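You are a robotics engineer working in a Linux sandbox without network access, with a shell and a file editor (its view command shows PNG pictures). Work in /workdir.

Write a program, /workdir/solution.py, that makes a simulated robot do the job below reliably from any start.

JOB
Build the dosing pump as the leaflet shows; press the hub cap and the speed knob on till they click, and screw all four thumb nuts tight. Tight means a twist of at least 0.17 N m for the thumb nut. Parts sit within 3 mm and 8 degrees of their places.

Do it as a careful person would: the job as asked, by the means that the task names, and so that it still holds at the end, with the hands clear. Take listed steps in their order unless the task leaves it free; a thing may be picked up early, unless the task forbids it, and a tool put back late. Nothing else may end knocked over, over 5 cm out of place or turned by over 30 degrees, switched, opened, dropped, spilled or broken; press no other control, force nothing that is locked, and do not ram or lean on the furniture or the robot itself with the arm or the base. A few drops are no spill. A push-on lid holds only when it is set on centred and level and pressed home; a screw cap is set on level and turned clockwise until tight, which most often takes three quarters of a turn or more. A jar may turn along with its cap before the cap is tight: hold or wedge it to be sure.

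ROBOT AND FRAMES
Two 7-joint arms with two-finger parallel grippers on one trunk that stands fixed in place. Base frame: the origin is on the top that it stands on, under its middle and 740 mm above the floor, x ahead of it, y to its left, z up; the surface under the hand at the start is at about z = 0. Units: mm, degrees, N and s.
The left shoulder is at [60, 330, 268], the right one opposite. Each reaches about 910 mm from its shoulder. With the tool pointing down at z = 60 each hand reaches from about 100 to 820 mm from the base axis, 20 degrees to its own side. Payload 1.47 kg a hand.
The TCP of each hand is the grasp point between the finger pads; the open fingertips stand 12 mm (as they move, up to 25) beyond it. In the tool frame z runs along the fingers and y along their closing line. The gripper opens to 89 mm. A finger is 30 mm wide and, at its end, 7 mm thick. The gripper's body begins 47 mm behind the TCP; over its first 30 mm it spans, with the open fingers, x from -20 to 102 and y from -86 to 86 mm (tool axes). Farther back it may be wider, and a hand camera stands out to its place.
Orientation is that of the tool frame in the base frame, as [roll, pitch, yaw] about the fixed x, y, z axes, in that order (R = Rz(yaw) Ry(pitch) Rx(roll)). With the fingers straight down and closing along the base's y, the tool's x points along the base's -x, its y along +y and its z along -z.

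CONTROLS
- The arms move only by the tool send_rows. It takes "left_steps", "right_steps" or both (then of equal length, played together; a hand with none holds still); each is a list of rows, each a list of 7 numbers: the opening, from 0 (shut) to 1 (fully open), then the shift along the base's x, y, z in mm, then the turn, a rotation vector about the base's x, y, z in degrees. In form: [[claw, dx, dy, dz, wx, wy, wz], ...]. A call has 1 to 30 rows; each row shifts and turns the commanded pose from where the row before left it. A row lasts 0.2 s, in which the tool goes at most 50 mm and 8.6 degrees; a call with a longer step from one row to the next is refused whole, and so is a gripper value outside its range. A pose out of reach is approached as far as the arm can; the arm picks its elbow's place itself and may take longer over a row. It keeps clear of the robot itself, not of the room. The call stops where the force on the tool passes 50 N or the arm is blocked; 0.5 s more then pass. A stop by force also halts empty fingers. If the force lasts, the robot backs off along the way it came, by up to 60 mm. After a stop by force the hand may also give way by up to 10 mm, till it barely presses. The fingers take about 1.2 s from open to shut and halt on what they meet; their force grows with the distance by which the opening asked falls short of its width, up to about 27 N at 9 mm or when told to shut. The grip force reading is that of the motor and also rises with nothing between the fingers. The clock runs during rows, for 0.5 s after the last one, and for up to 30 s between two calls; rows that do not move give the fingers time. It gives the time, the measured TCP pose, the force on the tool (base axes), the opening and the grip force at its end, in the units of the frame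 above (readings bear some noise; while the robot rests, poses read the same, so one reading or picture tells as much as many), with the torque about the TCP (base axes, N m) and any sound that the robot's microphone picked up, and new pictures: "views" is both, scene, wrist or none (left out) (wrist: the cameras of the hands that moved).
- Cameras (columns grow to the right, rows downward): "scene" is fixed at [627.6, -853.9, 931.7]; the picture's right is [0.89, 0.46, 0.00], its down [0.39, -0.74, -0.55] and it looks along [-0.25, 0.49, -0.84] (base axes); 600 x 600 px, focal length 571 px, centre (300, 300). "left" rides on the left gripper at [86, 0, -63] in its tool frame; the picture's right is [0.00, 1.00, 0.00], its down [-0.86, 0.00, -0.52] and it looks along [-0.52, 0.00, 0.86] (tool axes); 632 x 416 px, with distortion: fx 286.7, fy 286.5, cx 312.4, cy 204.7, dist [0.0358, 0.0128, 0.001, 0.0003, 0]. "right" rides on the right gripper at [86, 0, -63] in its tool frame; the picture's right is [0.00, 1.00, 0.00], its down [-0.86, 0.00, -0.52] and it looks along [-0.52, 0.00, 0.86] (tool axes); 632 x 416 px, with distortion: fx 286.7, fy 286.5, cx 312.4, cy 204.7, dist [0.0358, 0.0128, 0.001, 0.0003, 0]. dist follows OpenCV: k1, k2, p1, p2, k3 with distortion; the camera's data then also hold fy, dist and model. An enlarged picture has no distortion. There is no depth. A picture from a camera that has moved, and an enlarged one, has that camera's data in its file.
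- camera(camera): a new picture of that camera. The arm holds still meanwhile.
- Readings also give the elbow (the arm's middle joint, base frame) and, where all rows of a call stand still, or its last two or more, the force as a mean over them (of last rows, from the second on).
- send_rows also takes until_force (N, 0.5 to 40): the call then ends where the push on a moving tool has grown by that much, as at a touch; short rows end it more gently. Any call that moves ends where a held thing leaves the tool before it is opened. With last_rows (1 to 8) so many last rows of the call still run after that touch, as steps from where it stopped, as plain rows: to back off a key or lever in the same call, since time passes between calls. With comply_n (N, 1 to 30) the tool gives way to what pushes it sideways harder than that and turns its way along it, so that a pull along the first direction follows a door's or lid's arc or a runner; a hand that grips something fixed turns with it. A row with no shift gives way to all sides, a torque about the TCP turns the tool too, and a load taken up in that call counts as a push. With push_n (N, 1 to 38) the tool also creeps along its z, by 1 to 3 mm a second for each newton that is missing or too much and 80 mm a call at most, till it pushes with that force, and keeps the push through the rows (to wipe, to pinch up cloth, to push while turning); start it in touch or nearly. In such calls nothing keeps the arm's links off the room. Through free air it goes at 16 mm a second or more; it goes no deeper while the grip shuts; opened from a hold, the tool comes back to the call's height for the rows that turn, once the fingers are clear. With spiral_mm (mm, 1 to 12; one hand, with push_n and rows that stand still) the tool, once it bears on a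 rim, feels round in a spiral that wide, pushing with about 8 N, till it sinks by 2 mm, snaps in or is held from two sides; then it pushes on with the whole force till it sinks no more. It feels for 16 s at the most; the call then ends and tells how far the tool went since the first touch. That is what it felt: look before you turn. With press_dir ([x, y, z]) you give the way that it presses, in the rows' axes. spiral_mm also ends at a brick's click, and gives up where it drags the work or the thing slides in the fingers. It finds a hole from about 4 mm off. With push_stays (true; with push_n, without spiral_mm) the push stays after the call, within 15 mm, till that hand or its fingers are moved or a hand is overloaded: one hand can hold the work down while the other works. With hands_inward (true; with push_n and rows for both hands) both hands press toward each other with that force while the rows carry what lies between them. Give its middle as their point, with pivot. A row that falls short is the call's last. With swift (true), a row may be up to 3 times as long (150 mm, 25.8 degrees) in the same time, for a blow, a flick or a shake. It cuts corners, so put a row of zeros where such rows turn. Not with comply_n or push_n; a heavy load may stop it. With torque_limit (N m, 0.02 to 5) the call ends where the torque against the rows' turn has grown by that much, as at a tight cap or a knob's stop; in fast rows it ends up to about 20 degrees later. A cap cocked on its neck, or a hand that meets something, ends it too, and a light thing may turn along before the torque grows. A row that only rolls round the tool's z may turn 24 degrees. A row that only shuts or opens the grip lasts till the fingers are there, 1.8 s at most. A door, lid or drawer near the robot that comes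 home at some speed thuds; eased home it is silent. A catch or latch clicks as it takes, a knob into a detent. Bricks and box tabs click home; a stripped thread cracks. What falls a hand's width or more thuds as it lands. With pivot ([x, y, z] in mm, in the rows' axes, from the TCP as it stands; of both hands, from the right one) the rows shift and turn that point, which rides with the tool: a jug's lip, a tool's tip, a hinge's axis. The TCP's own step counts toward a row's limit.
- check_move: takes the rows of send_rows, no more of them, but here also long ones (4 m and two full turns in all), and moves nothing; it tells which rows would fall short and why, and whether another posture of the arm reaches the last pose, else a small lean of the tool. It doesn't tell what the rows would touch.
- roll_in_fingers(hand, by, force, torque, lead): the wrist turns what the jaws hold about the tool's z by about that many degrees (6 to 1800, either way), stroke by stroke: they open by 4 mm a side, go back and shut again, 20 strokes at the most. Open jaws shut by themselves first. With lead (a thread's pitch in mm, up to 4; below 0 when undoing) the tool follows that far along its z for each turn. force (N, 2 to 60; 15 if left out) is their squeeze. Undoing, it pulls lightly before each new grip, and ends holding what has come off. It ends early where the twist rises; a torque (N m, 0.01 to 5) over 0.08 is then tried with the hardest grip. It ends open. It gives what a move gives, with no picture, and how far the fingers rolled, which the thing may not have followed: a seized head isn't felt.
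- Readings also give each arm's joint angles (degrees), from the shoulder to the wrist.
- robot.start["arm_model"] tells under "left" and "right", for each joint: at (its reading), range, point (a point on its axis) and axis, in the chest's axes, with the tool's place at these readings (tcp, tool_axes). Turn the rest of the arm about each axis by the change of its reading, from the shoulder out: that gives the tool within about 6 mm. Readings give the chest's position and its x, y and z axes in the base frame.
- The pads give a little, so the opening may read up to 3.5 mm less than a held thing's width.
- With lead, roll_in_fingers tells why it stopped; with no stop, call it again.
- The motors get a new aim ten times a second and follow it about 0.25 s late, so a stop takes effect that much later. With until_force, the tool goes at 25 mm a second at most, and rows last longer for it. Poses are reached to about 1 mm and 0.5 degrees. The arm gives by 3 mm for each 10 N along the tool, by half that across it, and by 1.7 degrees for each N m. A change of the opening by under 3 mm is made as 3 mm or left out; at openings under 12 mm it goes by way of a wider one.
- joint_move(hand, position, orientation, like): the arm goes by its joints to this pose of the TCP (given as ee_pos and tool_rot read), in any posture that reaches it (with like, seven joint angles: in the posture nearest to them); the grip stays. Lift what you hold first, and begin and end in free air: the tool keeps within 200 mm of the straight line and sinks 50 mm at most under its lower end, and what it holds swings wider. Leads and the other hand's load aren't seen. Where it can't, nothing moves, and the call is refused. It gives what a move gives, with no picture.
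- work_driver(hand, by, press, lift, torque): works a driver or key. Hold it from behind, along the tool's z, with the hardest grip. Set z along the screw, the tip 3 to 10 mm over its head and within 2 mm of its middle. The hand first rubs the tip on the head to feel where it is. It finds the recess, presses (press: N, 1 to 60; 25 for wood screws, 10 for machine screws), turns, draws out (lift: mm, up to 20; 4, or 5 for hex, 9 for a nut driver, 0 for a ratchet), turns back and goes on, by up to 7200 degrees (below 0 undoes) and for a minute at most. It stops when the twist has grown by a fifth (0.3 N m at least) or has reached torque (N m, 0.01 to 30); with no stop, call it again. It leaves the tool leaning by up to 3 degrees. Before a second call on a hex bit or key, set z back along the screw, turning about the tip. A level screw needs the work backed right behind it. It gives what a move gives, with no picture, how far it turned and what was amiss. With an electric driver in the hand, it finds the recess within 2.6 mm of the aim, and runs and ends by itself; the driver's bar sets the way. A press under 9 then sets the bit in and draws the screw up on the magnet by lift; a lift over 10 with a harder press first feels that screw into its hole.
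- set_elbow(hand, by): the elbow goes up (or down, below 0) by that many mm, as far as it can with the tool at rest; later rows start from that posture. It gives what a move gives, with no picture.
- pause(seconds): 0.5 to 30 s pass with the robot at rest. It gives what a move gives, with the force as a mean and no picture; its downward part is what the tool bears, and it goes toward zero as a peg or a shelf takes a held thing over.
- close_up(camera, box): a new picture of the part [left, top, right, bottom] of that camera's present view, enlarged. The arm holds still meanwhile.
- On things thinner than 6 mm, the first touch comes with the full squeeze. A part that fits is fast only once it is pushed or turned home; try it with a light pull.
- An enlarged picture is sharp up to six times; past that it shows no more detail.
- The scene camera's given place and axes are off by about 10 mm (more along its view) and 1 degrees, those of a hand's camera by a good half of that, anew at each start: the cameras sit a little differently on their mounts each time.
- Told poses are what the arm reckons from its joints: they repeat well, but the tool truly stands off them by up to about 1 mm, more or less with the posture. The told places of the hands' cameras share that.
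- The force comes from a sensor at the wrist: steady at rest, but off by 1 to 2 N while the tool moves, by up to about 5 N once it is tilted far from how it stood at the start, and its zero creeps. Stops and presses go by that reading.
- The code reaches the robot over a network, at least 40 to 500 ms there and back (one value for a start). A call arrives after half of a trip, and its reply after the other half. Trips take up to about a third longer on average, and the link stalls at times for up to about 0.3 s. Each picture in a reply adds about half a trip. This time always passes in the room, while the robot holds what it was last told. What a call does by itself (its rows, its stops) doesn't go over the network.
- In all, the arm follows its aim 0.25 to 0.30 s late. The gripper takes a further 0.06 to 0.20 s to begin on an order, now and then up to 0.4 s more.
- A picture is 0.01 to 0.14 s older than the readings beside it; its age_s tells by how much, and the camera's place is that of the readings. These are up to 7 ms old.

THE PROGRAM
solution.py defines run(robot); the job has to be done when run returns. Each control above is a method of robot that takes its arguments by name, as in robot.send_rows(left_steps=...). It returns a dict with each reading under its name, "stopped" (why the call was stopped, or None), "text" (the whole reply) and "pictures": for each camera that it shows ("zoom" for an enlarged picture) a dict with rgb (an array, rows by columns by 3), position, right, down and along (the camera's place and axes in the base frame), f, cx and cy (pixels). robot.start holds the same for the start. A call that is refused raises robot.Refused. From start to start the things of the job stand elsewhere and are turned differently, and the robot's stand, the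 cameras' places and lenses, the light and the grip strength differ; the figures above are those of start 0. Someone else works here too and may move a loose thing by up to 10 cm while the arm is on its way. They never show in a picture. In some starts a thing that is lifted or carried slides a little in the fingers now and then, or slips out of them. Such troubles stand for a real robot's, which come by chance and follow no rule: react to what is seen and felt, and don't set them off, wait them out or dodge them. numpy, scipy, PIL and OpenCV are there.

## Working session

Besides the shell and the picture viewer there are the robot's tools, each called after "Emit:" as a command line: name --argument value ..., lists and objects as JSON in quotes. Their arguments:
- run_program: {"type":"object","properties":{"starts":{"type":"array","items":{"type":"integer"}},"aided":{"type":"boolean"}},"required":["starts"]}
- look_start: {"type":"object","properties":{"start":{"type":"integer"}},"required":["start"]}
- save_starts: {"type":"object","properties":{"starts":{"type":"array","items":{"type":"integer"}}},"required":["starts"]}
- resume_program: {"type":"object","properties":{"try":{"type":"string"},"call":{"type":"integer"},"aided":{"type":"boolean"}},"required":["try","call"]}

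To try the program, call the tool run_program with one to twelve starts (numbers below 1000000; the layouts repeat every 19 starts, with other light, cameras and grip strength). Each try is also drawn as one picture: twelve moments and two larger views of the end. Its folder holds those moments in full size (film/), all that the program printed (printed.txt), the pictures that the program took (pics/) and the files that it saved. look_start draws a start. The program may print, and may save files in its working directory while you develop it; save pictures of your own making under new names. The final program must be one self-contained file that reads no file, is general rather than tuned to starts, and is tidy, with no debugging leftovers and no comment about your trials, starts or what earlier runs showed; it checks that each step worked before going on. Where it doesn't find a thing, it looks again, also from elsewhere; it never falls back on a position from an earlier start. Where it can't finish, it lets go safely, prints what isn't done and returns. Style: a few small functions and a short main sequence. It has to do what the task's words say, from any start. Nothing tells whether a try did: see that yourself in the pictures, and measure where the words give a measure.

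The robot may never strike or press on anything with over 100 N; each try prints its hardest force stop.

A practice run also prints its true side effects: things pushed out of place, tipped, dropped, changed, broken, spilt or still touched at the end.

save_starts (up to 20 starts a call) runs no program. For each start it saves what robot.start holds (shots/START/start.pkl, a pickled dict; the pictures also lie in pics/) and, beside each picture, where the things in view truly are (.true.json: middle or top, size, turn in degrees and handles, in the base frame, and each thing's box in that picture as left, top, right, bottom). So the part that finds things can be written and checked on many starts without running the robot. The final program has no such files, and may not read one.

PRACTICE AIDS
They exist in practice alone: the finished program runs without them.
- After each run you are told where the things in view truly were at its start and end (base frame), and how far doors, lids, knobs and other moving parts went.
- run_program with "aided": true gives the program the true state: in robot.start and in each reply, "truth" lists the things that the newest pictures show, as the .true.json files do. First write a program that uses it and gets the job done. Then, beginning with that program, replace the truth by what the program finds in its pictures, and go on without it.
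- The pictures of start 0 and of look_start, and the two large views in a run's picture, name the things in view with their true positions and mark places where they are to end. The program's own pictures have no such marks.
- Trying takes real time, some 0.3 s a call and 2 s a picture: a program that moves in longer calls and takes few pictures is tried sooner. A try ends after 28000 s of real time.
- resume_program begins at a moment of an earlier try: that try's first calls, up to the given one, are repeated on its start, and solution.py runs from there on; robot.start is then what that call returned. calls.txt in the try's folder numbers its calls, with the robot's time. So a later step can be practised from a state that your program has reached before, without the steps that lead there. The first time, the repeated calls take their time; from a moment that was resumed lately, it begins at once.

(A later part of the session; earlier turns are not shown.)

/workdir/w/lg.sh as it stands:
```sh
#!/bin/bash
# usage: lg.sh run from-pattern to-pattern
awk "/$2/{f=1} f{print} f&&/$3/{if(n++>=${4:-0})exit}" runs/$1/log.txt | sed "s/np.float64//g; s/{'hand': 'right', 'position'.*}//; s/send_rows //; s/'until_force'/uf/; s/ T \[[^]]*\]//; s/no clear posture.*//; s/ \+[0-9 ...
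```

```bash
cd /workdir && W=200 w/lg.sh 038_start140 "=== STEP 16" "Trying" 1 | grep -v check: | tail -40; echo; W=200 w/lg.sh 038_start142 "=== STEP 4" "Stopped" | grep -v "check:" | cut -c1-170 | head -150
```

```text
[ 704  1067s] === STEP 16 thumb nut
[ 759  1069s] direct thumb nut (773.7,-541.7,-0.2 y0.2 l0.0) None
[ 761  1069s] direct thumb nut (529.0,-659.5,-0.2 y-0.2 l0.0) ('pick', '(529.0,-659.5,29.8 roll260 tilt-0.0 wr573)', 'turn', 45)
[ 765  1080s]   travel -> (528.7,-658.5,88.4 roll260 tilt-0.2 wr572) [-21.  30. -16. 102.  10.  50. -86.]
[ 766  1080s]   fit#190 NUT (528.8,-659.2,-0.2 y-135.1 l0.0) d=[-0.24  0.32  0.  ] t=[0.   0.   0.02] share=0.81 spread=0.80 len=208
[ 768  1083s]   n=7 {uf: 6} [ 528.3 -658.    29.7] w 31.6 F [-0.2 -0.5 -0.6] 
[ 768  1083s]   feel left 1.3 off goal [-0.46  1.16 -0.09] [-0.21  0.07  0.15]
[ 770  1086s] taken w 23.1 hold [-0.5  0.  29.9] nominal [ 0.    0.   29.99]
[ 772  1091s]   travel -> (415.2,-374.2,212.1 roll192 tilt-0.0 wr358) [ -4. -21.  -3. 140.  -1.  60. -10.]
[ 773  1091s]   fit#191 LANDMARKS (410.2,-317.6,-0.1 y139.8 l0.0) d=[0.06 0.07 0.55] t=[0.   0.   0.17] share=0.66 spread=0.64 len=117
[ 774  1091s]   fit#192 guide16 (410.5,-317.8,-0.1 y139.8 l0.0) d=[ 0.33 -0.16 -0.01] t=[ 0.  0. -0.] share=0.79 spread=0.68 len=43
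[ 775  1091s]   fit#193 NUT (415.9,-374.6,182.1 y-175.4 l0.4) d=[ 1.19 -0.24 -0.13] t=[-0.14  0.27 -0.03] share=0.85 spread=0.80 len=127
[ 775  1091s] hold [ 0.63  0.35 30.03] axis [  0.28  -0.12 -57.3 ] w 23.1
[ 775  1091s] aim (414.5,-373.9,152.9 roll192 tilt0.3 wr356)
[ 777  1095s]   n=8 {uf: 6} [ 414.9 -373.7  163.7] w 23.1 F [-0.3 -0.5 -1. ] 
[ 777  1095s]   feel left 0.4 off goal [ 0.42  0.21 10.82] [-0.09 -0.03 -0.09]
[ 778  1096s]   n=4 {uf: 6} [ 414.3 -374.2  158.8] w 23.1 F [-0.8 -0.6 -0.2] stopped in row 4 TOUCH
[ 778  1096s]   feel left 2.7 off goal [-0.18 -0.29  5.92] [-0.07 -0.02 -0.17]
[ 781  1099s]   fit#194 NUT (415.5,-374.2,129.0 y139.8 l0.4) d=[ 0.6  -0.19 -0.15] t=[0.08 0.39 0.04] share=0.83 spread=0.81 len=209
[ 785  1102s]   travel -> (416.0,-373.8,189.7 roll158 tilt-0.2 wr359) [ -9. -19.   1. 142.   1.  56.  22.]
[ 786  1102s]   fit#195 LANDMARKS (407.6,-313.0,-0.1 y139.8 l0.0) d=[-2.65  4.57  0.  ] t=[0.   0.   0.04] share=0.61 spread=0.01 len=7
[ 788  1105s]   travel -> (389.0,-299.7,359.8 roll180 tilt0.1 wr330) [  1. -28.   3. 122.   1.  86.  -1.]
[ 789  1105s]   fit#196 LANDMARKS (414.4,-312.7,-0.1 y142.7 l0.0) d=[-8.15 -4.14 -0.  ] t=[ 0.    0.   32.87] share=0.63 spread=0.62 len=207
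[ 791  1108s]   travel -> (393.2,-296.6,270.3 roll180 tilt-0.1 wr335) [  2. -28.   4. 136.   2.  72.  -2.]
[ 792  1108s]   fit#197 LANDMARKS (412.4,-314.0,-0.2 y142.6 l0.0) d=[-1.92 -1.22 -0.06] t=[ 0.    0.   -0.08] share=0.48 spread=0.47 len=192
[ 794  1111s]   travel -> (420.7,-369.5,190.1 roll160 tilt-0.1 wr362) [ -8. -18.   2. 142.   1.  56.  20.]
[ 795  1112s]   n=6 {uf: 6} [ 421.  -369.   170.3] w 29.6 F [-0.7 -0.3  0.4] stopped in row 6 TOUCH
[ 795  1112s]   feel left 10.4 off goal [ 6.52  4.91 17.42] [ 0.09 -0.05  0.5 ]
Trying again, since something is in the way of the thumb nut.
[ 800  1119s]   joint_move n=0  [ 477.1 -376.9  339.8] w 29.2 F [-0.3 -0.1 -0.6] J [ -5. -11.  -1. 111.  -0.  81.   0.] 
[ 804  1122s]   travel -> (420.8,-370.9,189.9 roll157 tilt0.2 wr362) [ -8. -18.   2. 142.   1.  56.  23.]
[ 805  1122s]   fit#198 LANDMARKS (407.7,-318.2,-0.2 y142.6 l0.0) d=[-4.71 -4.24  0.  ] t=[0. 0. 0.] share=0.00 spread=0.00 len=0
[ 807  1125s]   travel -> (390.8,-297.3,359.7 roll180 tilt0.2 wr331) [  2. -28.   3. 122.   1.  86.  -2.]
[ 808  1125s]   fit#199 LANDMARKS (415.8,-310.4,-0.2 y144.5 l0.0) d=[-8.28 -5.67  0.01] t=[ 0.    0.   31.88] share=0.62 spread=0.61 len=208
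[ 810  1128s]   travel -> (393.9,-294.8,269.3 roll180 tilt0.1 wr335) [  2. -28.   3. 136.   2.  71.  -1.]
[ 811  1128s]   fit#200 LANDMARKS (415.1,-312.1,-0.3 y143.5 l0.0) d=[-0.42 -1.31 -0.09] t=[ 0.    0.   -0.93] share=0.47 spread=0.46 len=185
[ 813  1130s]   travel -> (424.5,-368.7,189.6 roll157 tilt0.2 wr365) [ -8. -17.   2. 141.   1.  56.  23.]
[ 814  1132s]   n=6 {uf: 6} [ 423.5 -368.4  170.1] w 29.6 F [-0.7 -0.4  0.4] stopped in row 6 TOUCH
[ 814  1132s]   feel left 10.2 off goal [-0.53 -0.25 10.16] [-0.05 -0.09  0.4 ]
Trying again, since something is in the way of the thumb nut.

[ 210   361s] === STEP 4 roller pin
[ 213   362s] direct roller pin (193.8,-137.9,4.5 y0.2 l0.0) ('pick', '(196.3,-133.6,49.4 roll185 tilt-0.0 wr239)', 'turn', 135)
[ 217   369s]   set_elbow n=0 {'hand': 'right', 'by': 100} [ 196.1 -134.3  109.8] w 13.7 F [ 0.3  0.4 -0.6] J [ 37. -41.  21. 171.  18.  50. -18.] OOR: row 1
[ 217   369s]   travel -> (196.1,-134.3,109.8 roll185 tilt-0.0 wr238) [ 37. -41.  21. 171.  18.  50. -18.]
[ 218   369s]   fit#115 PIN (194.1,-138.3,4.5 y-119.9 l0.0) d=[ 0.25 -0.38  0.  ] t=[ 0.    0.   -0.07] share=0.81 spread=0.76 len=67
[ 220   372s]   n=7 {uf: 6} [ 196.7 -133.9   49.2] w 13.7 F [ 0.4  0.3 -0.5] 
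[ 220   372s]   feel left 0.3 off goal [ 0.15  0.06 -0.2 ] [ 0.05  0.09 -0.12]
[ 222   375s] taken w 4.0 hold [-5.13  0.   44.77] nominal [-5.    0.   44.87]
[ 224   376s]   n=25 {} [ 198.3 -135.1  112.6] w 0.0 F [ 0.2  0.4 -0.6] stopped in row 1 (right hand): the held thing left the tool; the commanded pose is now the measure
Trying again, since the part has slipped out of the fingers.
[ 230   387s]   joint_move n=0  [329.3  -8.6 340.5] w 6.1 F [ 0.3  0.2 -0.4] J [ 45. -11.   4. 111.   1.  81.  -1.] 
[ 232   391s]   travel -> (199.5,-134.8,147.9 roll180 tilt0.3 wr238) [ 51. -44.   4. 167.   3.  57.  -2.]
[ 233   391s]   fit#116 PIN (204.0,-125.1,12.5 y0.0 l0.0) d=[ 5.72 10.1   0.  ] t=[0.   0.   0.03] share=0.38 spread=0.37 len=78
[ 233   391s]   fit#117 PIN (201.7,-128.1,4.5 y0.0 l0.0) d=[3.43 7.13 0.  ] t=[0.   0.   0.02] share=0.32 spread=0.31 len=78
[ 233   391s]   fit#118 PIN (194.7,-134.1,13.2 y-2.2 l20.1) d=[ 0.93  5.35 -0.11] t=[-35.63  14.6    2.45] share=0.38 spread=0.35 len=59
[ 233   391s]   fit#119 PIN (191.6,-139.8,6.2 y-2.5 l24.9) d=[-1.72  1.16  0.28] t=[-40.65  16.32   3.39] share=0.48 spread=0.43 len=46
[ 233   391s]   fit#120 PIN (204.0,-125.1,12.5 y0.1 l0.0) d=[-0.  0.  0.] t=[0.   0.   0.03] share=0.37 spread=0.36 len=78
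[ 233   391s] examine roller pin [ 198.3  -135.2    12.53] -> None
[ 236   400s]   set_elbow n=0 {'hand': 'right', 'by': 100} [ 117.2 -126.9  237.9] w 6.1 F [ 0.3  0.3 -1. ] J [ 83. -57.  10. 159. -12.  79.  96.] OOR: row 1
[ 236   400s]   travel -> (117.2,-126.9,237.9 roll73 tilt19.9 wr217) [ 83. -57.  10. 159. -12.  79.  96.]
[ 240   408s]   set_elbow n=0 {'hand': 'right', 'by': 100} [ 233.1 -209.4  237.9] w 6.1 F [0.7 0.4 0.3] J [ 62. -71. -35. 159. -15.  80. -67.] 
[ 240   408s]   travel -> (233.1,-209.4,237.9 roll287 tilt20.0 wr218) [ 62. -71. -35. 159. -15.  80. -67.]
[ 243   411s]   travel -> (124.2,-68.6,140.0 roll180 tilt-0.2 wr270) [ 73. -34.   4. 163.   2.  52.  -2.]
[ 244   411s]   fit#121 PIN (127.3,-51.9,12.5 y-0.0 l0.0) d=[ 3.48 16.56  0.  ] t=[ 0.    0.   -0.01] share=0.35 spread=0.35 len=79
[ 244   411s]   fit#122 PIN (126.3,-55.5,4.5 y-0.0 l0.0) d=[ 2.48 12.99  0.  ] t=[ 0.  0. -0.] share=0.34 spread=0.34 len=79
[ 244   411s]   fit#123 PIN (117.6,-60.8,13.4 y-2.6 l21.7) d=[-1.25 12.07 -0.1 ] t=[-36.24  16.26   2.61] share=0.35 spread=0.33 len=67
[ 244   411s]   fit#124 PIN (125.8,-68.5,5.3 y-0.1 l20.8) d=[ 2.12  6.43 -0.12] t=[-42.77   0.61   0.18] share=0.40 spread=0.38 len=60
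[ 244   411s]   fit#125 PIN (127.3,-52.0,12.5 y-0.0 l0.0) d=[ 0.   -0.01  0.  ] t=[ 0.    0.   -0.01] share=0.35 spread=0.35 len=79
[ 244   411s] examine roller pin [123.86 -68.51   4.53] -> None
[ 246   417s]   travel -> (159.6,-104.0,140.2 roll181 tilt0.1 wr246) [ 66. -41.   0. 167.   0.  54.  -1.]
[ 247   417s]   fit#126 PIN (130.5,-108.7,16.5 y22.5 l90.0) d=[-21.94 -21.64 -14.  ] t=[88.74 17.64 17.64] share=0.40 spread=0.30 len=105
[ 247   417s]   fit#127 PIN (164.2,-91.5,4.5 y-0.0 l0.0) d=[ 4.87 12.21  0.  ] t=[ 0.    0.   -0.02] share=0.34 spread=0.34 len=79
[ 247   417s]   fit#128 PIN (129.8,-107.4,16.3 y28.7 l72.5) d=[-20.41 -18.25  -8.58] t=[46.23 22.48 21.97] share=0.41 spread=0.30 len=101
[ 247   417s]   fit#129 PIN (155.4,-100.9,5.2 y-1.8 l20.5) d=[ 0.4   7.37 -0.2 ] t=[-36.54  14.21   2.79] share=0.40 spread=0.38 len=63
[ 247   417s]   fit#130 PIN (155.5,-100.6,5.0 y-1.6 l19.9) d=[ 0.04  0.08 -0.17] t=[ 0.5  -0.23  0.09] share=0.40 spread=0.38 len=63
[ 247   417s] examine roller pin [ 159.36 -103.72    4.53] -> None
[ 249   423s]   travel -> (195.2,-139.3,140.5 roll180 tilt0.1 wr233) [ 57. -45.  -3. 169.  -3.  56.   2.]
[ 250   423s]   fit#131 PIN (203.8,-125.4,12.5 y-0.0 l0.0) d=[ 8.97 13.53  0.  ] t=[ 0.    0.   -0.03] share=0.35 spread=0.34 len=78
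[ 250   423s]   fit#132 PIN (201.6,-128.3,4.5 y-0.0 l0.0) d=[ 6.75 10.64  0.  ] t=[ 0.  0. -0.] share=0.33 spread=0.33 len=78
[ 250   423s]   fit#133 PIN (204.0,-137.9,13.8 y0.5 l19.9) d=[8.84 7.2  0.46] t=[-41.89  -0.87   0.17] share=0.35 spread=0.34 len=71
[ 250   423s]   fit#134 PIN (191.7,-139.8,6.1 y-2.5 l24.5) d=[1.7  4.76 0.21] t=[-40.31  15.99   3.29] share=0.50 spread=0.45 len=46
[ 250   423s]   fit#135 PIN (191.4,-140.0,6.0 y-2.7 l24.9) d=[-0.16 -0.12 -0.12] t=[-0.25  0.38 -0.11] share=0.53 spread=0.47 len=49
[ 253   431s]   set_elbow n=0 {'hand': 'right', 'by': 100} [ 154.7 -135.1  134. ] w 6.1 F [ 0.1  0.6 -1. ] J [ 72. -55.  13. 176. -11.  57.  91.] OOR: row 1
[ 253   431s]   travel -> (154.7,-135.1,134.0 roll83 tilt20.1 wr204) [ 72. -55.  13. 176. -11.  57.  91.]
[ 254   431s]   fit#136 PIN (197.4,-139.3,12.5 y-0.0 l0.0) d=[ 2.57 -0.4   0.  ] t=[ 0.  0. -0.] share=0.53 spread=0.50 len=59
[ 254   431s]   fit#137 PIN (196.5,-139.1,4.5 y-0.0 l0.0) d=[ 1.67 -0.17  0.  ] t=[ 0.    0.   -0.01] share=0.40 spread=0.38 len=59
[ 254   431s]   fit#138 PIN (184.8,-139.3,13.8 y0.0 l21.1) d=[-3.56 -0.38  0.32] t=[-21.71  20.88   4.06] share=0.41 spread=0.39 len=70
[ 254   431s]   fit#139 PIN (184.0,-138.6,5.6 y0.1 l21.8) d=[-4.21  0.08  0.  ] t=[-20.82  21.48   4.07] share=0.31 spread=0.30 len=71
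[ 254   431s]   fit#140 PIN (192.8,-139.9,6.5 y-1.3 l23.6) d=[0.61 0.04 0.48] t=[-0.07 -1.41  1.14] share=0.32 spread=0.31 len=124
[ 254   431s]   fit#141 PIN (197.4,-139.3,12.5 y0.0 l0.0) d=[-0. -0.  0.] t=[0.   0.   0.01] share=0.29 spread=0.29 len=140
[ 254   431s] examine roller pin [ 194.86 -138.93    4.53] -> None
[ 257   440s]   set_elbow n=0 {'hand': 'right', 'by': 100} [ 250.5 -152.5  140.8] w 6.1 F [ 0.4  0.4 -0.6] J [ 64. -40. -22. 164. -17.  55.  14.] OOR: row 1
[ 257   440s]   travel -> (250.5,-152.5,140.8 roll179 tilt0.0 wr260) [ 64. -40. -22. 164. -17.  55.  14.]
[ 258   440s]   fit#142 PIN (245.6,-161.5,16.5 y40.4 l90.0) d=[  5.82 -22.33 -14.  ] t=[85.92 31.6  31.6 ] share=0.14 spread=0.15 len=106
[ 258   440s]   fit#143 PIN (265.6,-130.6,4.5 y-0.0 l0.0) d=[14.15 22.2   0.  ] t=[ 0.  0. -0.] share=0.21 spread=0.18 len=75
[ 258   440s]   fit#144 PIN (252.5,-143.5,15.6 y140.0 l71.7) d=[13.15 21.43  0.11] t=[ 2.07 -0.18 -2.54] share=0.26 spread=0.22 len=82
[ 258   440s]   fit#145 PIN (261.3,-145.4,8.1 y134.2 l87.4) d=[22.51 20.25 -3.49] t=[-36.37 -17.74   1.4 ] share=0.31 spread=0.23 len=59
[ 258   440s]   fit#146 PIN (252.5,-143.4,15.7 y139.8 l71.6) d=[-0.01 -0.01  0.07] t=[ 0.19  0.11 -0.24] share=0.25 spread=0.20 len=83
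[ 258   440s] examine roller pin [ 251.48 -152.84    4.53] -> None
[ 260   445s]   travel -> (215.2,-117.9,140.8 roll180 tilt-0.2 wr264) [ 71. -38. -18. 164. -14.  54.  11.]
[ 261   445s]   fit#147 PIN (207.8,-121.9,12.5 y-0.0 l0.0) d=[-8.2  -4.29  0.  ] t=[ 0.    0.   -0.04] share=0.34 spread=0.34 len=84
[ 261   445s]   fit#148 PIN (204.7,-125.7,4.5 y-0.0 l0.0) d=[-11.31  -8.02   0.  ] t=[ 0.    0.   -0.01] share=0.33 spread=0.33 len=84
[ 261   445s]   fit#149 PIN (196.9,-133.6,13.6 y-2.6 l24.2) d=[-14.03 -10.64  -0.21] t=[-39.37  16.63   3.23] share=0.36 spread=0.34 len=61
[ 261   445s]   fit#150 PIN (193.2,-137.7,6.0 y-3.0 l25.7) d=[-17.4  -14.45  -0.07] t=[-40.27  17.84   3.41] share=0.35 spread=0.32 len=61
[ 261   445s]   fit#151 PIN (207.8,-121.9,12.5 y-0.1 l0.0) d=[0.01 0.01 0.  ] t=[ 0.    0.   -0.04] share=0.34 spread=0.34 len=84
[ 261   445s] examine roller pin [ 215.98 -117.63    4.53] -> None
[ 263   451s]   travel -> (180.2,-81.8,140.8 roll180 tilt-0.2 wr277) [ 78. -34. -15. 162. -11.  52.   8.]
[ 264   451s]   fit#152 PIN (169.8,-85.0,12.5 y0.0 l0.0) d=[-10.68  -2.54   0.  ] t=[0.   0.   0.05] share=0.35 spread=0.35 len=84
[ 264   451s]   fit#153 PIN (167.2,-89.1,4.5 y-0.0 l0.0) d=[-13.27  -6.65   0.  ] t=[ 0.    0.   -0.01] share=0.31 spread=0.31 len=84
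[ 264   451s]   fit#154 PIN (167.2,-99.8,13.5 y-1.1 l23.0) d=[-12.34 -10.42  -0.14] t=[-44.85   3.02   0.02] share=0.32 spread=0.31 len=69
[ 264   451s]   fit#155 PIN (154.2,-105.6,8.7 y110.5 l81.5) d=[-10.02 -16.07 -10.94] t=[20.25 65.59 88.4 ] share=0.24 spread=0.25 len=101
[ 264   451s]   fit#156 PIN (169.8,-85.0,12.5 y0.1 l0.0) d=[0.01 0.   0.  ] t=[0.   0.   0.05] share=0.35 spread=0.35 len=84
[ 264   451s] examine roller pin [180.48 -82.42   4.53] -> None
[ 266   458s]   travel -> (157.5,-103.7,148.8 roll179 tilt0.1 wr246) [ 79. -43. -12. 166. -10.  57.   9.]
[ 267   458s]   fit#157 PIN (164.8,-88.9,12.5 y0.0 l0.0) d=[ 7.23 14.69  0.  ] t=[0.   0.   0.03] share=0.42 spread=0.42 len=77
[ 267   458s]   fit#158 PIN (163.4,-92.1,4.5 y0.0 l0.0) d=[ 5.82 11.53  0.  ] t=[0.   0.   0.01] share=0.33 spread=0.32 len=77
[ 267   458s]   fit#159 PIN (131.2,-108.9,28.9 y10.3 l109.2) d=[-22.9  -21.93  -7.26] t=[87.34  4.47 11.4 ] share=0.43 spread=0.33 len=94
[ 267   458s]   fit#160 PIN (154.4,-101.5,5.5 y-1.7 l20.9) d=[1.33 6.71 0.01] t=[-36.77  14.53   3.06] share=0.43 spread=0.40 len=62
[ 267   458s]   fit#161 PIN (164.8,-88.9,12.5 y0.1 l0.0) d=[ 0.   -0.01  0.  ] t=[0.   0.   0.03] share=0.42 spread=0.42 len=77
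[ 269   465s]   travel -> (118.3,-108.5,141.3 roll85 tilt20.3 wr214) [ 73. -54.  23. 174.  -2.  55.  82.]
[ 270   465s]   fit#162 PIN (161.8,-103.2,12.5 y0.0 l0.0) d=[4.18 0.41 0.  ] t=[0.   0.   0.05] share=0.50 spread=0.47 len=59
[ 270   465s]   fit#163 PIN (127.9,-110.1,8.5 y22.5 l90.0) d=[-22.87 -23.17 -14.  ] t=[88.74 17.62 17.62] share=0.43 spread=0.30 len=101
[ 270   465s]   fit#164 PIN (130.2,-110.2,17.5 y21.7 l83.4) d=[-20.14 -22.96 -10.64] t=[55.73 29.34  8.65] share=0.44 spread=0.36 len=106
[ 270   465s]   fit#165 PIN (128.0,-110.3,9.0 y21.6 l83.2) d=[-22.27 -23.03 -11.08] t=[55.5  29.27  8.67] share=0.43 spread=0.31 len=106
[ 270   465s]   fit#166 PIN (164.8,-88.9,12.5 y0.1 l0.0) d=[-0.   -0.01  0.  ] t=[0.   0.   0.03] share=0.29 spread=0.28 len=137
[ 270   465s]   fit#167 PIN (161.8,-103.2,12.5 y0.1 l0.0) d=[ 0.01 -0.    0.  ] t=[0.   0.   0.02] share=0.28 spread=0.27 len=139
[ 270   465s] examine roller pin [ 157.6  -103.6    12.53] -> None
[ 272   472s]   travel -> (193.8,-138.7,149.1 roll180 tilt0.1 wr233) [ 71. -48. -17. 167. -14.  60.  12.]
[ 273   472s]   fit#168 PIN (202.9,-125.7,12.5 y-0.0 l0.0) d=[ 8.94 13.    0.  ] t=[ 0.    0.   -0.04] share=0.38 spread=0.37 len=77
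[ 273   472s]   fit#169 PIN (200.9,-128.5,4.5 y0.0 l0.0) d=[ 6.87 10.21  0.  ] t=[0. 0. 0.] share=0.31 spread=0.30 len=77
[ 273   472s]   fit#170 PIN (193.8,-135.3,13.3 y-2.1 l20.8) d=[ 4.26  7.97 -0.16] t=[-36.79  14.51   2.69] share=0.38 spread=0.35 len=56
[ 273   472s]   fit#171 PIN (191.4,-139.7,6.1 y-2.4 l23.8) d=[2.08 4.54 0.28] t=[-39.97  15.39   3.08] share=0.58 spread=0.53 len=49
[ 273   472s]   fit#172 PIN (191.2,-139.8,6.1 y-2.6 l24.1) d=[-0.08 -0.09 -0.03] t=[-0.27  0.2  -0.14] share=0.60 spread=0.54 len=50
[ 275   480s]   travel -> (154.1,-135.5,141.4 roll83 tilt20.1 wr202) [ 66. -58.  21. 176.  -3.  58.  84.]
[ 276   480s]   fit#173 PIN (197.4,-139.4,12.5 y-0.0 l0.0) d=[ 3.4  -0.73  0.  ] t=[ 0.    0.   -0.02] share=0.52 spread=0.49 len=59
[ 276   480s]   fit#174 PIN (196.8,-139.3,4.5 y0.0 l0.0) d=[ 2.76 -0.55  0.  ] t=[0.   0.   0.01] share=0.36 spread=0.33 len=59
[ 276   480s]   fit#175 PIN (184.5,-139.8,14.0 y-0.0 l21.7) d=[-2.85 -0.92  0.47] t=[-22.44  21.37   4.26] share=0.40 spread=0.37 len=71
[ 276   480s]   fit#176 PIN (183.9,-138.8,5.5 y0.3 l22.0) d=[-3.36 -0.3  -0.05] t=[-21.01  21.71   4.36] share=0.35 spread=0.33 len=72
[ 276   480s]   fit#177 PIN (192.5,-139.7,6.4 y-1.9 l22.9) d=[0.63 0.1  0.44] t=[-0.22 -1.64  0.51] share=0.31 spread=0.30 len=120
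[ 276   480s]   fit#178 PIN (197.4,-139.4,12.5 y-0.0 l0.0) d=[-0.    0.01  0.  ] t=[ 0.  0. -0.] share=0.29 spread=0.29 len=140
[ 276   480s] examine roller pin [ 194.   -138.7    12.53] -> None
[ 278   488s]   travel -> (121.1,-67.0,149.4 roll180 tilt-0.1 wr271) [ 87. -36. -10. 162.  -7.  54.   6.]
[ 279   488s]   fit#179 PIN (126.6,-52.6,12.5 y-0.0 l0.0) d=[ 5.39 14.56  0.  ] t=[ 0.    0.   -0.03] share=0.42 spread=0.41 len=78
[ 279   488s]   fit#180 PIN (125.8,-56.0,4.5 y-0.0 l0.0) d=[ 4.59 11.17  0.  ] t=[ 0.    0.   -0.03] share=0.33 spread=0.33 len=78
[ 279   488s]   fit#181 PIN (126.0,-65.4,13.2 y-0.3 l20.9) d=[ 5.03  8.23 -0.2 ] t=[-42.85   0.79  -0.01] share=0.37 spread=0.34 len=59
[ 279   488s]   fit#182 PIN (124.8,-69.4,5.5 y-0.6 l21.5) d=[3.99 4.39 0.02] t=[-43.46   1.4   -0.1 ] share=0.44 spread=0.41 len=58
[ 279   488s]   fit#183 PIN (126.6,-52.6,12.5 y-0.1 l0.0) d=[-0.   -0.01  0.  ] t=[ 0.    0.   -0.03] share=0.42 spread=0.41 len=78
[ 281   495s]   travel -> (120.5,-67.0,149.1 roll120 tilt-0.1 wr270) [ 74. -35.   3. 162.   2.  54.  58.]
[ 282   495s]   fit#184 PIN (122.1,-69.0,16.5 y120.3 l90.0) d=[ 16.39   7.27 -14.  ] t=[52.15 90.97 90.97] share=0.24 spread=0.25 len=97
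[ 282   495s]   fit#185 PIN (134.5,-64.4,4.5 y0.0 l0.0) d=[13.3   2.75  0.  ] t=[0. 0. 0.] share=0.31 spread=0.30 len=78
[ 282   495s]   fit#186 PIN (125.3,-64.0,13.4 y0.0 l20.6) d=[10.45  3.43 -0.02] t=[-22.4   20.33   4.12] share=0.38 spread=0.36 len=60
[ 282   495s]   fit#187 PIN (121.6,-65.2,5.4 y-0.4 l20.7) d=[ 6.79  2.31 -0.06] t=[-22.83  20.44   3.79] share=0.44 spread=0.41 len=60
[ 282   495s]   fit#188 PIN (126.6,-52.6,12.5 y-0.0 l0.0) d=[-0.01 -0.01  0.  ] t=[ 0.    0.   -0.01] share=0.26 spread=0.26 len=157
[ 282   495s]   fit#189 PIN (121.6,-65.9,5.6 y-0.9 l21.0) d=[ 0.   -0.3   0.19] t=[-1.24  0.24 -0.07] share=0.25 spread=0.24 len=140
[ 282   495s] examine roller pin [121.2  -67.2   12.53] -> None
[ 284   503s]   travel -> (191.0,-13.7,148.1 roll180 tilt-0.1 wr343) [ 80. -19. -13. 149.  -5.  49.   4.]
[ 285   503s]   fit#190 PIN (173.3,9.5,16.5 y45.6 l90.0) d=[ -5.27  10.85 -14.  ] t=[84.78 35.65 35.65] share=0.48 spread=0.43 len=106
[ 285   503s]   fit#191 PIN (171.7,6.3,8.5 y45.6 l90.0) d=[ -6.81   7.57 -14.  ] t=[84.78 35.68 35.68] share=0.42 spread=0.31 len=106
[ 285   503s]   fit#192 PIN (173.5,9.7,17.0 y45.8 l89.7) d=[-5.06 11.05 -3.31] t=[ -5.7  -13.86  -6.97] share=0.49 spread=0.44 len=106
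[ 285   503s]   fit#193 PIN (171.5,6.8,9.0 y46.9 l78.8) d=[-6.28  9.45  0.08] t=[-42.61   2.98  -0.77] share=0.48 spread=0.40 len=106
[ 285   503s]   fit#194 PIN (173.3,9.5,16.5 y45.6 l90.0) d=[-0.01 -0.01  0.  ] t=[ 0.    0.   -0.06] share=0.48 spread=0.43 len=106
[ 287   509s]   travel -> (159.5,-38.5,141.9 roll132 tilt19.9 wr230) [ 70. -37.   9. 170. -14.  32.  50.]
[ 288   509s]   fit#195 PIN (170.1,3.0,16.5 y45.6 l90.0) d=[ -8.47   4.28 -14.  ] t=[84.78 35.67 35.67] share=0.41 spread=0.34 len=101
[ 288   509s]   fit#196 PIN (170.1,-40.9,8.5 y135.4 l90.0) d=[ -8.62 -14.14 -14.  ] t=[ 41.46 101.11 101.11] share=0.37 spread=0.33 len=106
[ 288   509s]   fit#197 PIN (170.5,3.6,24.2 y47.4 l100.6) d=[-8.47  4.85  0.5 ] t=[-25.76  18.61  -0.47] share=0.48 spread=0.46 len=106
[ 288   509s]   fit#198 PIN (169.6,-41.2,17.2 y131.0 l104.9) d=[ -9.49 -14.99   0.09] t=[-1.94  0.96 83.33] share=0.42 spread=0.40 len=106
[ 288   509s]   fit#199 PIN (173.3,9.6,16.5 y45.6 l90.0) d=[-0.01 -0.    0.  ] t=[-0.   -0.   -0.06] share=0.30 spread=0.28 len=207
[ 288   509s]   fit#200 PIN (169.5,4.2,21.6 y45.6 l90.4) d=[-0.61  0.64  0.52] t=[-8.1  -6.36  1.05] share=0.46 spread=0.43 len=207
[ 288   509s] examine roller pin [191.4  -13.9   12.53] -> None
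[ 290   515s]   travel -> (168.9,-35.8,148.9 roll180 tilt-0.2 wr315) [ 83. -25. -13. 154.  -7.  51.   6.]
[ 291   515s]   fit#201 PIN (149.2,-16.3,16.5 y45.7 l90.0) d=[ -7.22   7.09 -14.  ] t=[84.76 35.73 35.73] share=0.43 spread=0.40 len=106
[ 291   515s]   fit#202 PIN (168.3,-44.8,8.5 y135.5 l90.0) d=[ 11.66   4.04 -14.  ] t=[ 41.4  101.16 101.16] share=0.38 spread=0.31 len=105
[ 291   515s]   fit#203 PIN (169.8,-40.3,18.4 y136.4 l94.7) d=[13.31  8.28 -4.26] t=[-40.53 -12.4   -7.14] share=0.44 spread=0.41 len=105
[ 291   515s]   fit#204 PIN (168.9,-40.3,21.0 y131.5 l109.6) d=[12.47  6.85  2.55] t=[-20.15   5.6   83.49] share=0.45 spread=0.40 len=101
[ 291   515s]   fit#205 PIN (149.2,-16.3,16.5 y45.6 l90.0) d=[-0.01  0.01  0.  ] t=[ 0.    0.   -0.15] share=0.42 spread=0.40 len=106
[ 293   522s]   travel -> (137.9,-61.6,141.8 roll129 tilt20.1 wr202) [ 74. -47.   9. 175. -10.  37.  49.]
[ 294   522s]   fit#206 PIN (169.7,-40.8,16.5 y135.9 l90.0) d=[ 12.93   8.18 -14.  ] t=[ 41.07 101.44 101.44] share=0.42 spread=0.40 len=101
[ 294   522s]   fit#207 PIN (169.2,-41.4,8.5 y135.9 l90.0) d=[ 12.46   7.5  -14.  ] t=[ 41.1  101.41 101.41] share=0.38 spread=0.33 len=101
[ 294   522s]   fit#208 PIN (150.9,-15.7,24.4 y42.0 l99.7) d=[-6.01  7.69  0.22] t=[ -0.47  29.5  -91.55] share=0.51 spread=0.49 len=106
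[ 294   522s]   fit#209 PIN (149.6,-15.5,17.3 y41.8 l99.7) d=[-7.32  7.86  1.03] t=[  0.04  29.53 -91.56] share=0.46 spread=0.41 len=106
[ 294   522s]   fit#210 PIN (149.6,-15.7,16.5 y45.5 l90.0) d=[0.39 0.63 0.  ] t=[-0.    0.   -0.22] share=0.32 spread=0.30 len=207
[ 294   522s]   fit#211 PIN (150.1,-15.6,19.1 y45.1 l90.8) d=[-0.45  0.07 -2.51] t=[-7.38 -5.28  0.95] share=0.40 spread=0.35 len=207
[ 294   522s] examine roller pin [169.3  -36.    12.53] -> None
[ 296   529s]   travel -> (263.1,-134.2,148.9 roll180 tilt0.0 wr282) [ 64. -34. -20. 160. -14.  54.  11.]
[ 297   529s]   fit#212 PIN (262.9,-134.8,16.5 y140.2 l90.0) d=[ 11.51  12.53 -14.  ] t=[ 37.74 104.21 104.21] share=0.26 spread=0.25 len=97
[ 297   529s]   fit#213 PIN (258.2,-135.3,8.5 y130.9 l90.0) d=[  8.87  10.01 -14.  ] t=[44.82 98.13 98.13] share=0.21 spread=0.20 len=104
[ 297   529s]   fit#214 PIN (285.2,-111.3,13.8 y-2.8 l25.1) d=[16.96 16.64 -0.15] t=[ -3.71 -17.02  -3.27] share=0.39 spread=0.31 len=91
[ 297   529s]   fit#215 PIN (262.2,-134.8,18.6 y140.5 l108.0) d=[11.22 10.93 -9.25] t=[ 21.49 100.9   97.59] share=0.42 spread=0.37 len=94
[ 297   529s]   fit#216 PIN (262.3,-134.7,18.9 y140.6 l108.0) d=[0.09 0.09 0.26] t=[-0.08 -0.07  0.02] share=0.42 spread=0.38 len=94
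[ 297   529s] examine roller pin [ 262.9  -133.5    12.53] -> None
```

```bash
cd /workdir && W=200 w/lg.sh 038_start142 "=== STEP 4" "Stopped" | grep -v "check:\|fit#\|travel\|set_elbow" | cut -c1-170 | awk 'NR>20' | head -130; ls runs | tail -20
```

```text
[ 297   529s] examine roller pin [ 262.9  -133.5    12.53] -> None
[ 300   535s] examine roller pin [ 291.5  -104.9    12.53] -> None
[ 307   552s] examine roller pin [ 335.7  -115.3    12.53] -> None
[ 313   575s] examine roller pin [151.1  -13.9   12.53] -> None
[ 320   591s] noted roller pin (120.5,-111.6,14.7 y26.7 l75.1)
[ 320   591s] examine roller pin [ 136.8  -146.5    12.53] -> ('roller pin', array([ 129.03, -126.78,   19.34]), '(120.5,-111.6,14.7 y26.7 l75.1)')
[ 321   597s] direct roller pin (120.5,-111.6,14.7 y26.7 l75.1) None
[ 322   597s] righting roller pin (120.5,-111.6,14.7 y26.7 l75.1) ('pick', '(133.4,-134.6,42.1 roll66 tilt-12.0 wr175)', 'w', (8.0), 'tipping', 75, 'cost', (4.4))
Trying again, since the roller pin is not where it was.
[ 332   618s]   joint_move n=0  [360.7 -36.6 339.4] w 14.0 F [ 0.5  0.  -0.2] J [ 45. -11.  -0. 111.  -0.  81.   0.] 
[ 339   631s] examine roller pin [ 129.03 -126.78   12.53] -> None
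[ 349   651s] examine roller pin [123.86 -68.51   4.53] -> None
[ 352   657s] examine roller pin [ 159.36 -103.72    4.53] -> None
[ 359   672s] examine roller pin [ 194.86 -138.93    4.53] -> None
[ 363   681s] examine roller pin [ 251.48 -152.84    4.53] -> None
[ 366   688s] examine roller pin [ 215.98 -117.63    4.53] -> None
[ 369   695s] examine roller pin [180.48 -82.42   4.53] -> None
[ 375   710s] examine roller pin [ 194.   -137.4    12.53] -> None
[ 381   725s] examine roller pin [122.5  -67.2   12.53] -> None
[ 387   740s] examine roller pin [ 157.6  -102.3    12.53] -> None
[ 393   754s] examine roller pin [171.9  -34.7   12.53] -> None
[ 399   768s] examine roller pin [ 264.2  -132.2    12.53] -> None
[ 405   782s] noted roller pin (195.3,-20.9,21.6 y45.5 l89.9)
[ 405   782s] examine roller pin [192.7  -13.9   12.53] -> ('roller pin', array([182.45,  -8.24,  21.64]), '(195.3,-20.9,21.6 y45.5 l89.9)')
[ 406   787s] direct roller pin (195.3,-20.9,21.6 y45.5 l89.9) None
[ 407   787s] righting roller pin (195.3,-20.9,21.6 y45.5 l89.9) ('pick', '(182.4,-8.2,43.0 roll156 tilt-0.0 wr344)', 'w', (36.0), 'tipping', 0, 'cost', (3.6))
[ 413   795s]   n=6 {uf: 6} [181.8  -7.9  42.6] w 42.1 F [ 0.8  0.5 -0.2] 
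[ 413   795s]   feel left 0.5 off goal [-0.34  0.12 -0.38] [ 0.07  0.35 -0.08]
Trying again, since the roller pin was not gripped.
[ 420   808s]   joint_move n=0  [330.2  -8.2 339.8] w 6.1 F [ 0.6  0.4 -0.3] J [ 50. -11.   0. 111.  -0.  81.  -0.] 
[ 442   829s] large HOUSING (510.4,-319.5,0.5 y71.6 l0.0)
[ 445   838s] noted track housing (510.2,-318.8,0.5 y71.9 l0.0)
[ 445   838s] examine track housing [ 510.39 -319.47    0.53] -> ('track housing', array([ 510.23, -318.78,   28.5 ]), '(510.2,-318.8,0.5 y71.9 l0.0)')
[ 445   838s] large COVER (634.0,-458.5,20.5 y45.4 l0.0)
[ 449   846s] noted cover (635.1,-457.7,20.5 y45.6 l0.0)
[ 449   846s] examine cover [ 634.01 -458.54   20.53] -> ('cover', array([ 635.07, -457.74,   30.53]), '(635.1,-457.7,20.5 y45.6 l0.0)')
[ 452   851s] noted keeper disc (226.6,-70.2,20.5 y74.0 l0.0)
[ 452   851s] examine keeper disc [226.4  -71.62  20.53] -> ('keeper disc', array([226.57, -70.22,  24.03]), '(226.6,-70.2,20.5 y74.0 l0.0)')
[ 455   854s] examine roller pin [123.86 -68.51   4.53] -> None
[ 458   859s] examine roller pin [ 159.36 -103.72    4.53] -> None
[ 465   871s] examine roller pin [ 194.86 -138.93    4.53] -> None
[ 469   878s] examine roller pin [ 251.48 -152.84    4.53] -> None
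[ 472   883s] examine roller pin [ 215.98 -117.63    4.53] -> None
[ 475   888s] examine roller pin [180.48 -82.42   4.53] -> None
[ 478   896s] examine roller pin [  84.8  -195.9     0.53] -> None
[ 481   901s] examine roller pin [281.1    4.3    0.53] -> None
[ 485   910s] examine roller pin [ 481.3  -600.2     0.53] -> None
[ 488   916s] examine roller pin [312.3  -43.8    0.53] -> None
[ 491   921s] examine roller pin [ 439.7  -238.8     0.53] -> None
[ 495   927s] examine roller pin [ 611.3  -615.8    12.53] -> None
[ 498   934s] examine roller pin [ 789.4  -466.3     0.53] -> None
[ 501   942s] examine roller pin [268.1   61.5    0.53] -> None
[ 504   949s] examine roller pin [ 763.4  -474.1     0.53] -> None
[ 507   955s] examine roller pin [ 721.8  -552.1     0.53] -> None
[ 511   963s] examine roller pin [ 554.1  -582.     12.53] -> None
[ 518   980s] examine roller pin [122.5  -67.2   12.53] -> None
[ 521   985s] examine roller pin [ 157.6  -102.3    12.53] -> None
[ 527   997s] noted roller pin (195.0,-21.2,21.0 y45.5 l89.3)
[ 527   997s] examine roller pin [191.4  -20.4   12.53] -> ('roller pin', array([182.23,  -8.53,  21.17]), '(195.0,-21.2,21.0 y45.5 l89.3)')
[ 530  1005s] noted hub cap (262.2,64.2,0.5 y0.1 l0.0)
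[ 530  1005s] examine hub cap [262.    63.     0.53] -> ('hub cap', array([262.21,  64.21,   7.  ]), '(262.2,64.2,0.5 y0.1 l0.0)')
[ 534  1017s] noted thumb nut (610.3,-615.6,12.5 y-0.4 l0.0)
[ 534  1017s] examine thumb nut [ 610.   -619.     12.53] -> ('thumb nut', array([ 610.33, -615.6 ,   20.5 ]), '(610.3,-615.6,12.5 y-0.4 l0.0)')
[ 537  1025s] noted thumb nut (553.5,-584.6,12.5 y-0.1 l0.0)
[ 537  1025s] examine thumb nut [ 554.   -587.     12.53] -> ('thumb nut', array([ 553.52, -584.58,   20.5 ]), '(553.5,-584.6,12.5 y-0.1 l0.0)')
[ 540  1036s] noted thumb nut (439.3,-237.4,0.5 y-0.4 l0.0)
[ 540  1036s] examine thumb nut [ 440.   -237.      0.53] -> ('thumb nut', array([ 439.28, -237.4 ,    8.5 ]), '(439.3,-237.4,0.5 y-0.4 l0.0)')
[ 544  1049s] noted roller (84.4,-195.1,0.5 y-0.4 l0.0)
[ 544  1049s] examine thumb nut [  84.   -197.      0.53] -> ('roller', array([  84.37, -195.11,   10.5 ]), '(84.4,-195.1,0.5 y-0.4 l0.0)')
[ 547  1055s] noted roller (279.1,6.9,0.5 y0.0 l0.0)
[ 547  1055s] examine thumb nut [280.     7.     0.53] -> ('roller', array([279.12,   6.94,  10.5 ]), '(279.1,6.9,0.5 y0.0 l0.0)')
[ 550  1061s] noted roller (311.7,-44.1,0.5 y-0.0 l0.0)
[ 550  1061s] examine thumb nut [312.   -43.     0.53] -> ('roller', array([311.73, -44.14,  10.5 ]), '(311.7,-44.1,0.5 y-0.0 l0.0)')
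[ 554  1070s] noted thumb nut (479.4,-602.2,0.5 y-0.4 l0.0)
[ 554  1070s] examine thumb nut [ 482.   -603.      0.53] -> ('thumb nut', array([ 479.43, -602.2 ,    8.5 ]), '(479.4,-602.2,0.5 y-0.4 l0.0)')
[ 557  1080s] noted inlet fitting (721.2,-566.2,0.5 y26.3 l0.0)
[ 557  1080s] examine inlet fitting [ 720.   -565.      0.53] -> ('inlet fitting', array([ 722.4 , -568.63,   15.  ]), '(721.2,-566.2,0.5 y26.3 l0.0)')
[ 564  1106s] noted outlet fitting (766.7,-482.5,9.3 y26.2 l90.0)
[ 564  1106s] examine outlet fitting [ 778.   -473.      0.53] -> ('outlet fitting', array([ 780.87, -478.51,    9.3 ]), '(766.7,-482.5,9.3 y26.2 l90.0)')
[ 567  1115s] examine speed knob [ 580.   -627.     12.53] -> None
[ 570  1121s] examine speed knob [ 742.   -493.     12.53] -> None
[ 573  1126s] examine speed knob [ 594.   -645.     12.53] -> None
[ 576  1133s] noted speed knob (374.1,-124.4,0.5 y-0.3 l0.0)
[ 576  1133s] examine speed knob [ 374.   -125.      0.53] -> ('speed knob', array([ 374.15, -124.38,    9.5 ]), '(374.1,-124.4,0.5 y-0.3 l0.0)')
[ 577  1135s] direct roller pin (195.0,-21.2,21.0 y45.5 l89.3) None
[ 578  1135s] righting roller pin (195.0,-21.2,21.0 y45.5 l89.3) ('pick', '(182.2,-8.5,42.9 roll246 tilt-0.0 wr344)', 'w', (8.0), 'tipping', 0, 'cost', (4.8))
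Trying again, since the roller pin is not where it was.
[ 588  1155s]   joint_move n=0  [330.4  -8.4 340. ] w 14.0 F [ 0.7  0.4 -0.2] J [ 45. -11.   4. 111.   1.  81.  -1.] 
[ 595  1166s] examine roller pin [182.23  -8.53  12.53] -> None
[ 604  1178s] examine roller pin [123.86 -68.51   4.53] -> None
[ 607  1184s] examine roller pin [ 159.36 -103.72    4.53] -> None
[ 614  1198s] examine roller pin [ 194.86 -138.93    4.53] -> None
[ 618  1206s] examine roller pin [ 251.48 -152.84    4.53] -> None
[ 621  1211s] examine roller pin [ 215.98 -117.63    4.53] -> None
[ 624  1217s] examine roller pin [180.48 -82.42   4.53] -> None
[ 630  1231s] examine roller pin [122.5  -68.5   12.53] -> None
[ 636  1245s] examine roller pin [ 195.3  -138.7    12.53] -> None
[ 642  1261s] examine roller pin [ 158.9  -103.6    12.53] -> None
[ 648  1279s] examine roller pin [192.7  -19.1   12.53] -> None
[ 651  1286s] examine roller pin [ 294.1  -108.8    12.53] -> None
[ 658  1303s] noted roller pin (135.3,-145.0,15.0 y22.0 l89.1)
[ 658  1303s] examine roller pin [ 122.5  -112.7    12.53] -> ('roller pin', array([ 128.37, -128.39,   15.27]), '(135.3,-145.0,15.0 y22.0 l89.1)')
[ 659  1309s] direct roller pin (135.3,-145.0,15.0 y22.0 l89.1) None
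[ 660  1309s] righting roller pin (135.3,-145.0,15.0 y22.0 l89.1) ('pick', '(130.2,-127.6,38.4 roll132 tilt-0.0 wr214)', 'w', (36.1), 'tipping', 0, 'cost', (5.4))
[ 667  1319s]   n=7 {uf: 6} [ 129.7 -127.6   38.3] w 42.1 F [ 0.7  0.6 -0.4] 
[ 667  1319s]   feel left 0.3 off goal [ 0.14  0.17 -0.14] [ 0.09  0.04 -0.17]
[ 669  1322s] taken w 36.0 hold [-2.16 18.   23.13] nominal [-2.   18.   23.45]
[ 677  1340s]   joint_move n=0  [ 379.6 -602.6  339.9] w 36.0 F [ 1.1  0.7 -0.7] J [-38. -11.  -2. 111.  -0.  81.   0.] 
[ 680  1344s] hold [-1.42 18.3  22.59] axis [ -0.42 -57.3   -0.11] w 36.0
[ 682  1348s]   n=12 {uf: 3} [ 369.4 -594.8   27. ] w 36.0 F [ 1.1  0.4 -0.3] stopped in row 12 TOUCH
[ 682  1348s]   feel left 2.9 off goal [ 0.25 -0.02  2.87] [ 0.07 -0.16  0.03]
[ 690  1358s] noted roller pin (357.0,-608.1,4.5 y139.6 l90.0)
[ 690  1358s] examine roller pin [ 368.08 -593.89    0.53] -> ('roller pin', array([ 368.63, -594.37,    4.5 ]), '(357.0,-608.1,4.5 y139.6 l90.0)')
[ 691  1360s] direct roller pin (357.0,-608.1,4.5 y139.6 l90.0) None
[ 692  1360s] righting roller pin (357.0,-608.1,4.5 y139.6 l90.0) ('pick', '(368.6,-594.4,25.9 roll180 tilt-0.0 wr406)', 'w', (36.0), 'tipping', 0, 'cost', (3.6))
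[ 698  1369s]   n=7 {uf: 6} [ 369.1 -594.2   25.5] w 42.1 F [ 1.2  0.3 -0.5] 
[ 698  1369s]   feel left 0.6 off goal [ 0.36  0.21 -0.36] [-0.08  0.06 -0.24]
[ 700  1372s] taken w 36.0 hold [-0.2 18.  21.1] nominal [ 0.   18.   21.36]
[ 704  1373s] hold [ 0.1  18.12 21.12] axis [ -0.31 -57.3   -0.09] w 36.0
[ 706  1378s]   n=12 {uf: 3} [ 367.8 -594.2   25.4] w 36.0 F [ 1.1  0.1 -0.2] stopped in row 12 TOUCH
[ 706  1378s]   feel left 2.8 off goal [-0.09 -0.29  2.75] [ 0.06 -0.03  0.25]
[ 714  1387s] noted roller pin (355.7,-607.8,4.5 y139.6 l90.0)
[ 714  1387s] examine roller pin [ 367.7  -594.32    0.53] -> ('roller pin', array([ 367.38, -594.09,    4.5 ]), '(355.7,-607.8,4.5 y139.6 l90.0)')
[ 715  1390s] direct roller pin (355.7,-607.8,4.5 y139.6 l90.0) None
[ 716  1390s] righting roller pin (355.7,-607.8,4.5 y139.6 l90.0) ('pick', '(367.4,-594.1,25.9 roll180 tilt-0.0 wr405)', 'w', (36.0), 'tipping', 0, 'cost', (3.6))
[ 722  1398s]   n=6 {uf: 6} [ 367.4 -593.9   25.1] w 42.1 F [ 0.9  0.2 -0.7] 
[ 722  1398s]   feel left 0.9 off goal [ 0.    0.42 -0.76] [0.21 0.09 0.17]
[ 724  1401s] taken w 36.0 hold [ 0.26 18.   21.  ] nominal [-0.   18.   21.36]
[ 728  1403s] hold [ 0.83 18.   21.17] axis [  0.02 -57.3    0.01] w 36.0
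[ 730  1407s]   n=12 {uf: 3} [ 367.5 -593.5   25.6] w 36.0 F [1.  0.4 0.3] stopped in row 12 TOUCH
032_start98
032_start99
033_start58
033_start62
033_start67
033_start75
034_start58
034_start62
034_start67
034_start75
035_start116
035_start118
035_start121
035_start123
036_start118
037_start118
038_start135
038_start137
038_start140
038_start142
```

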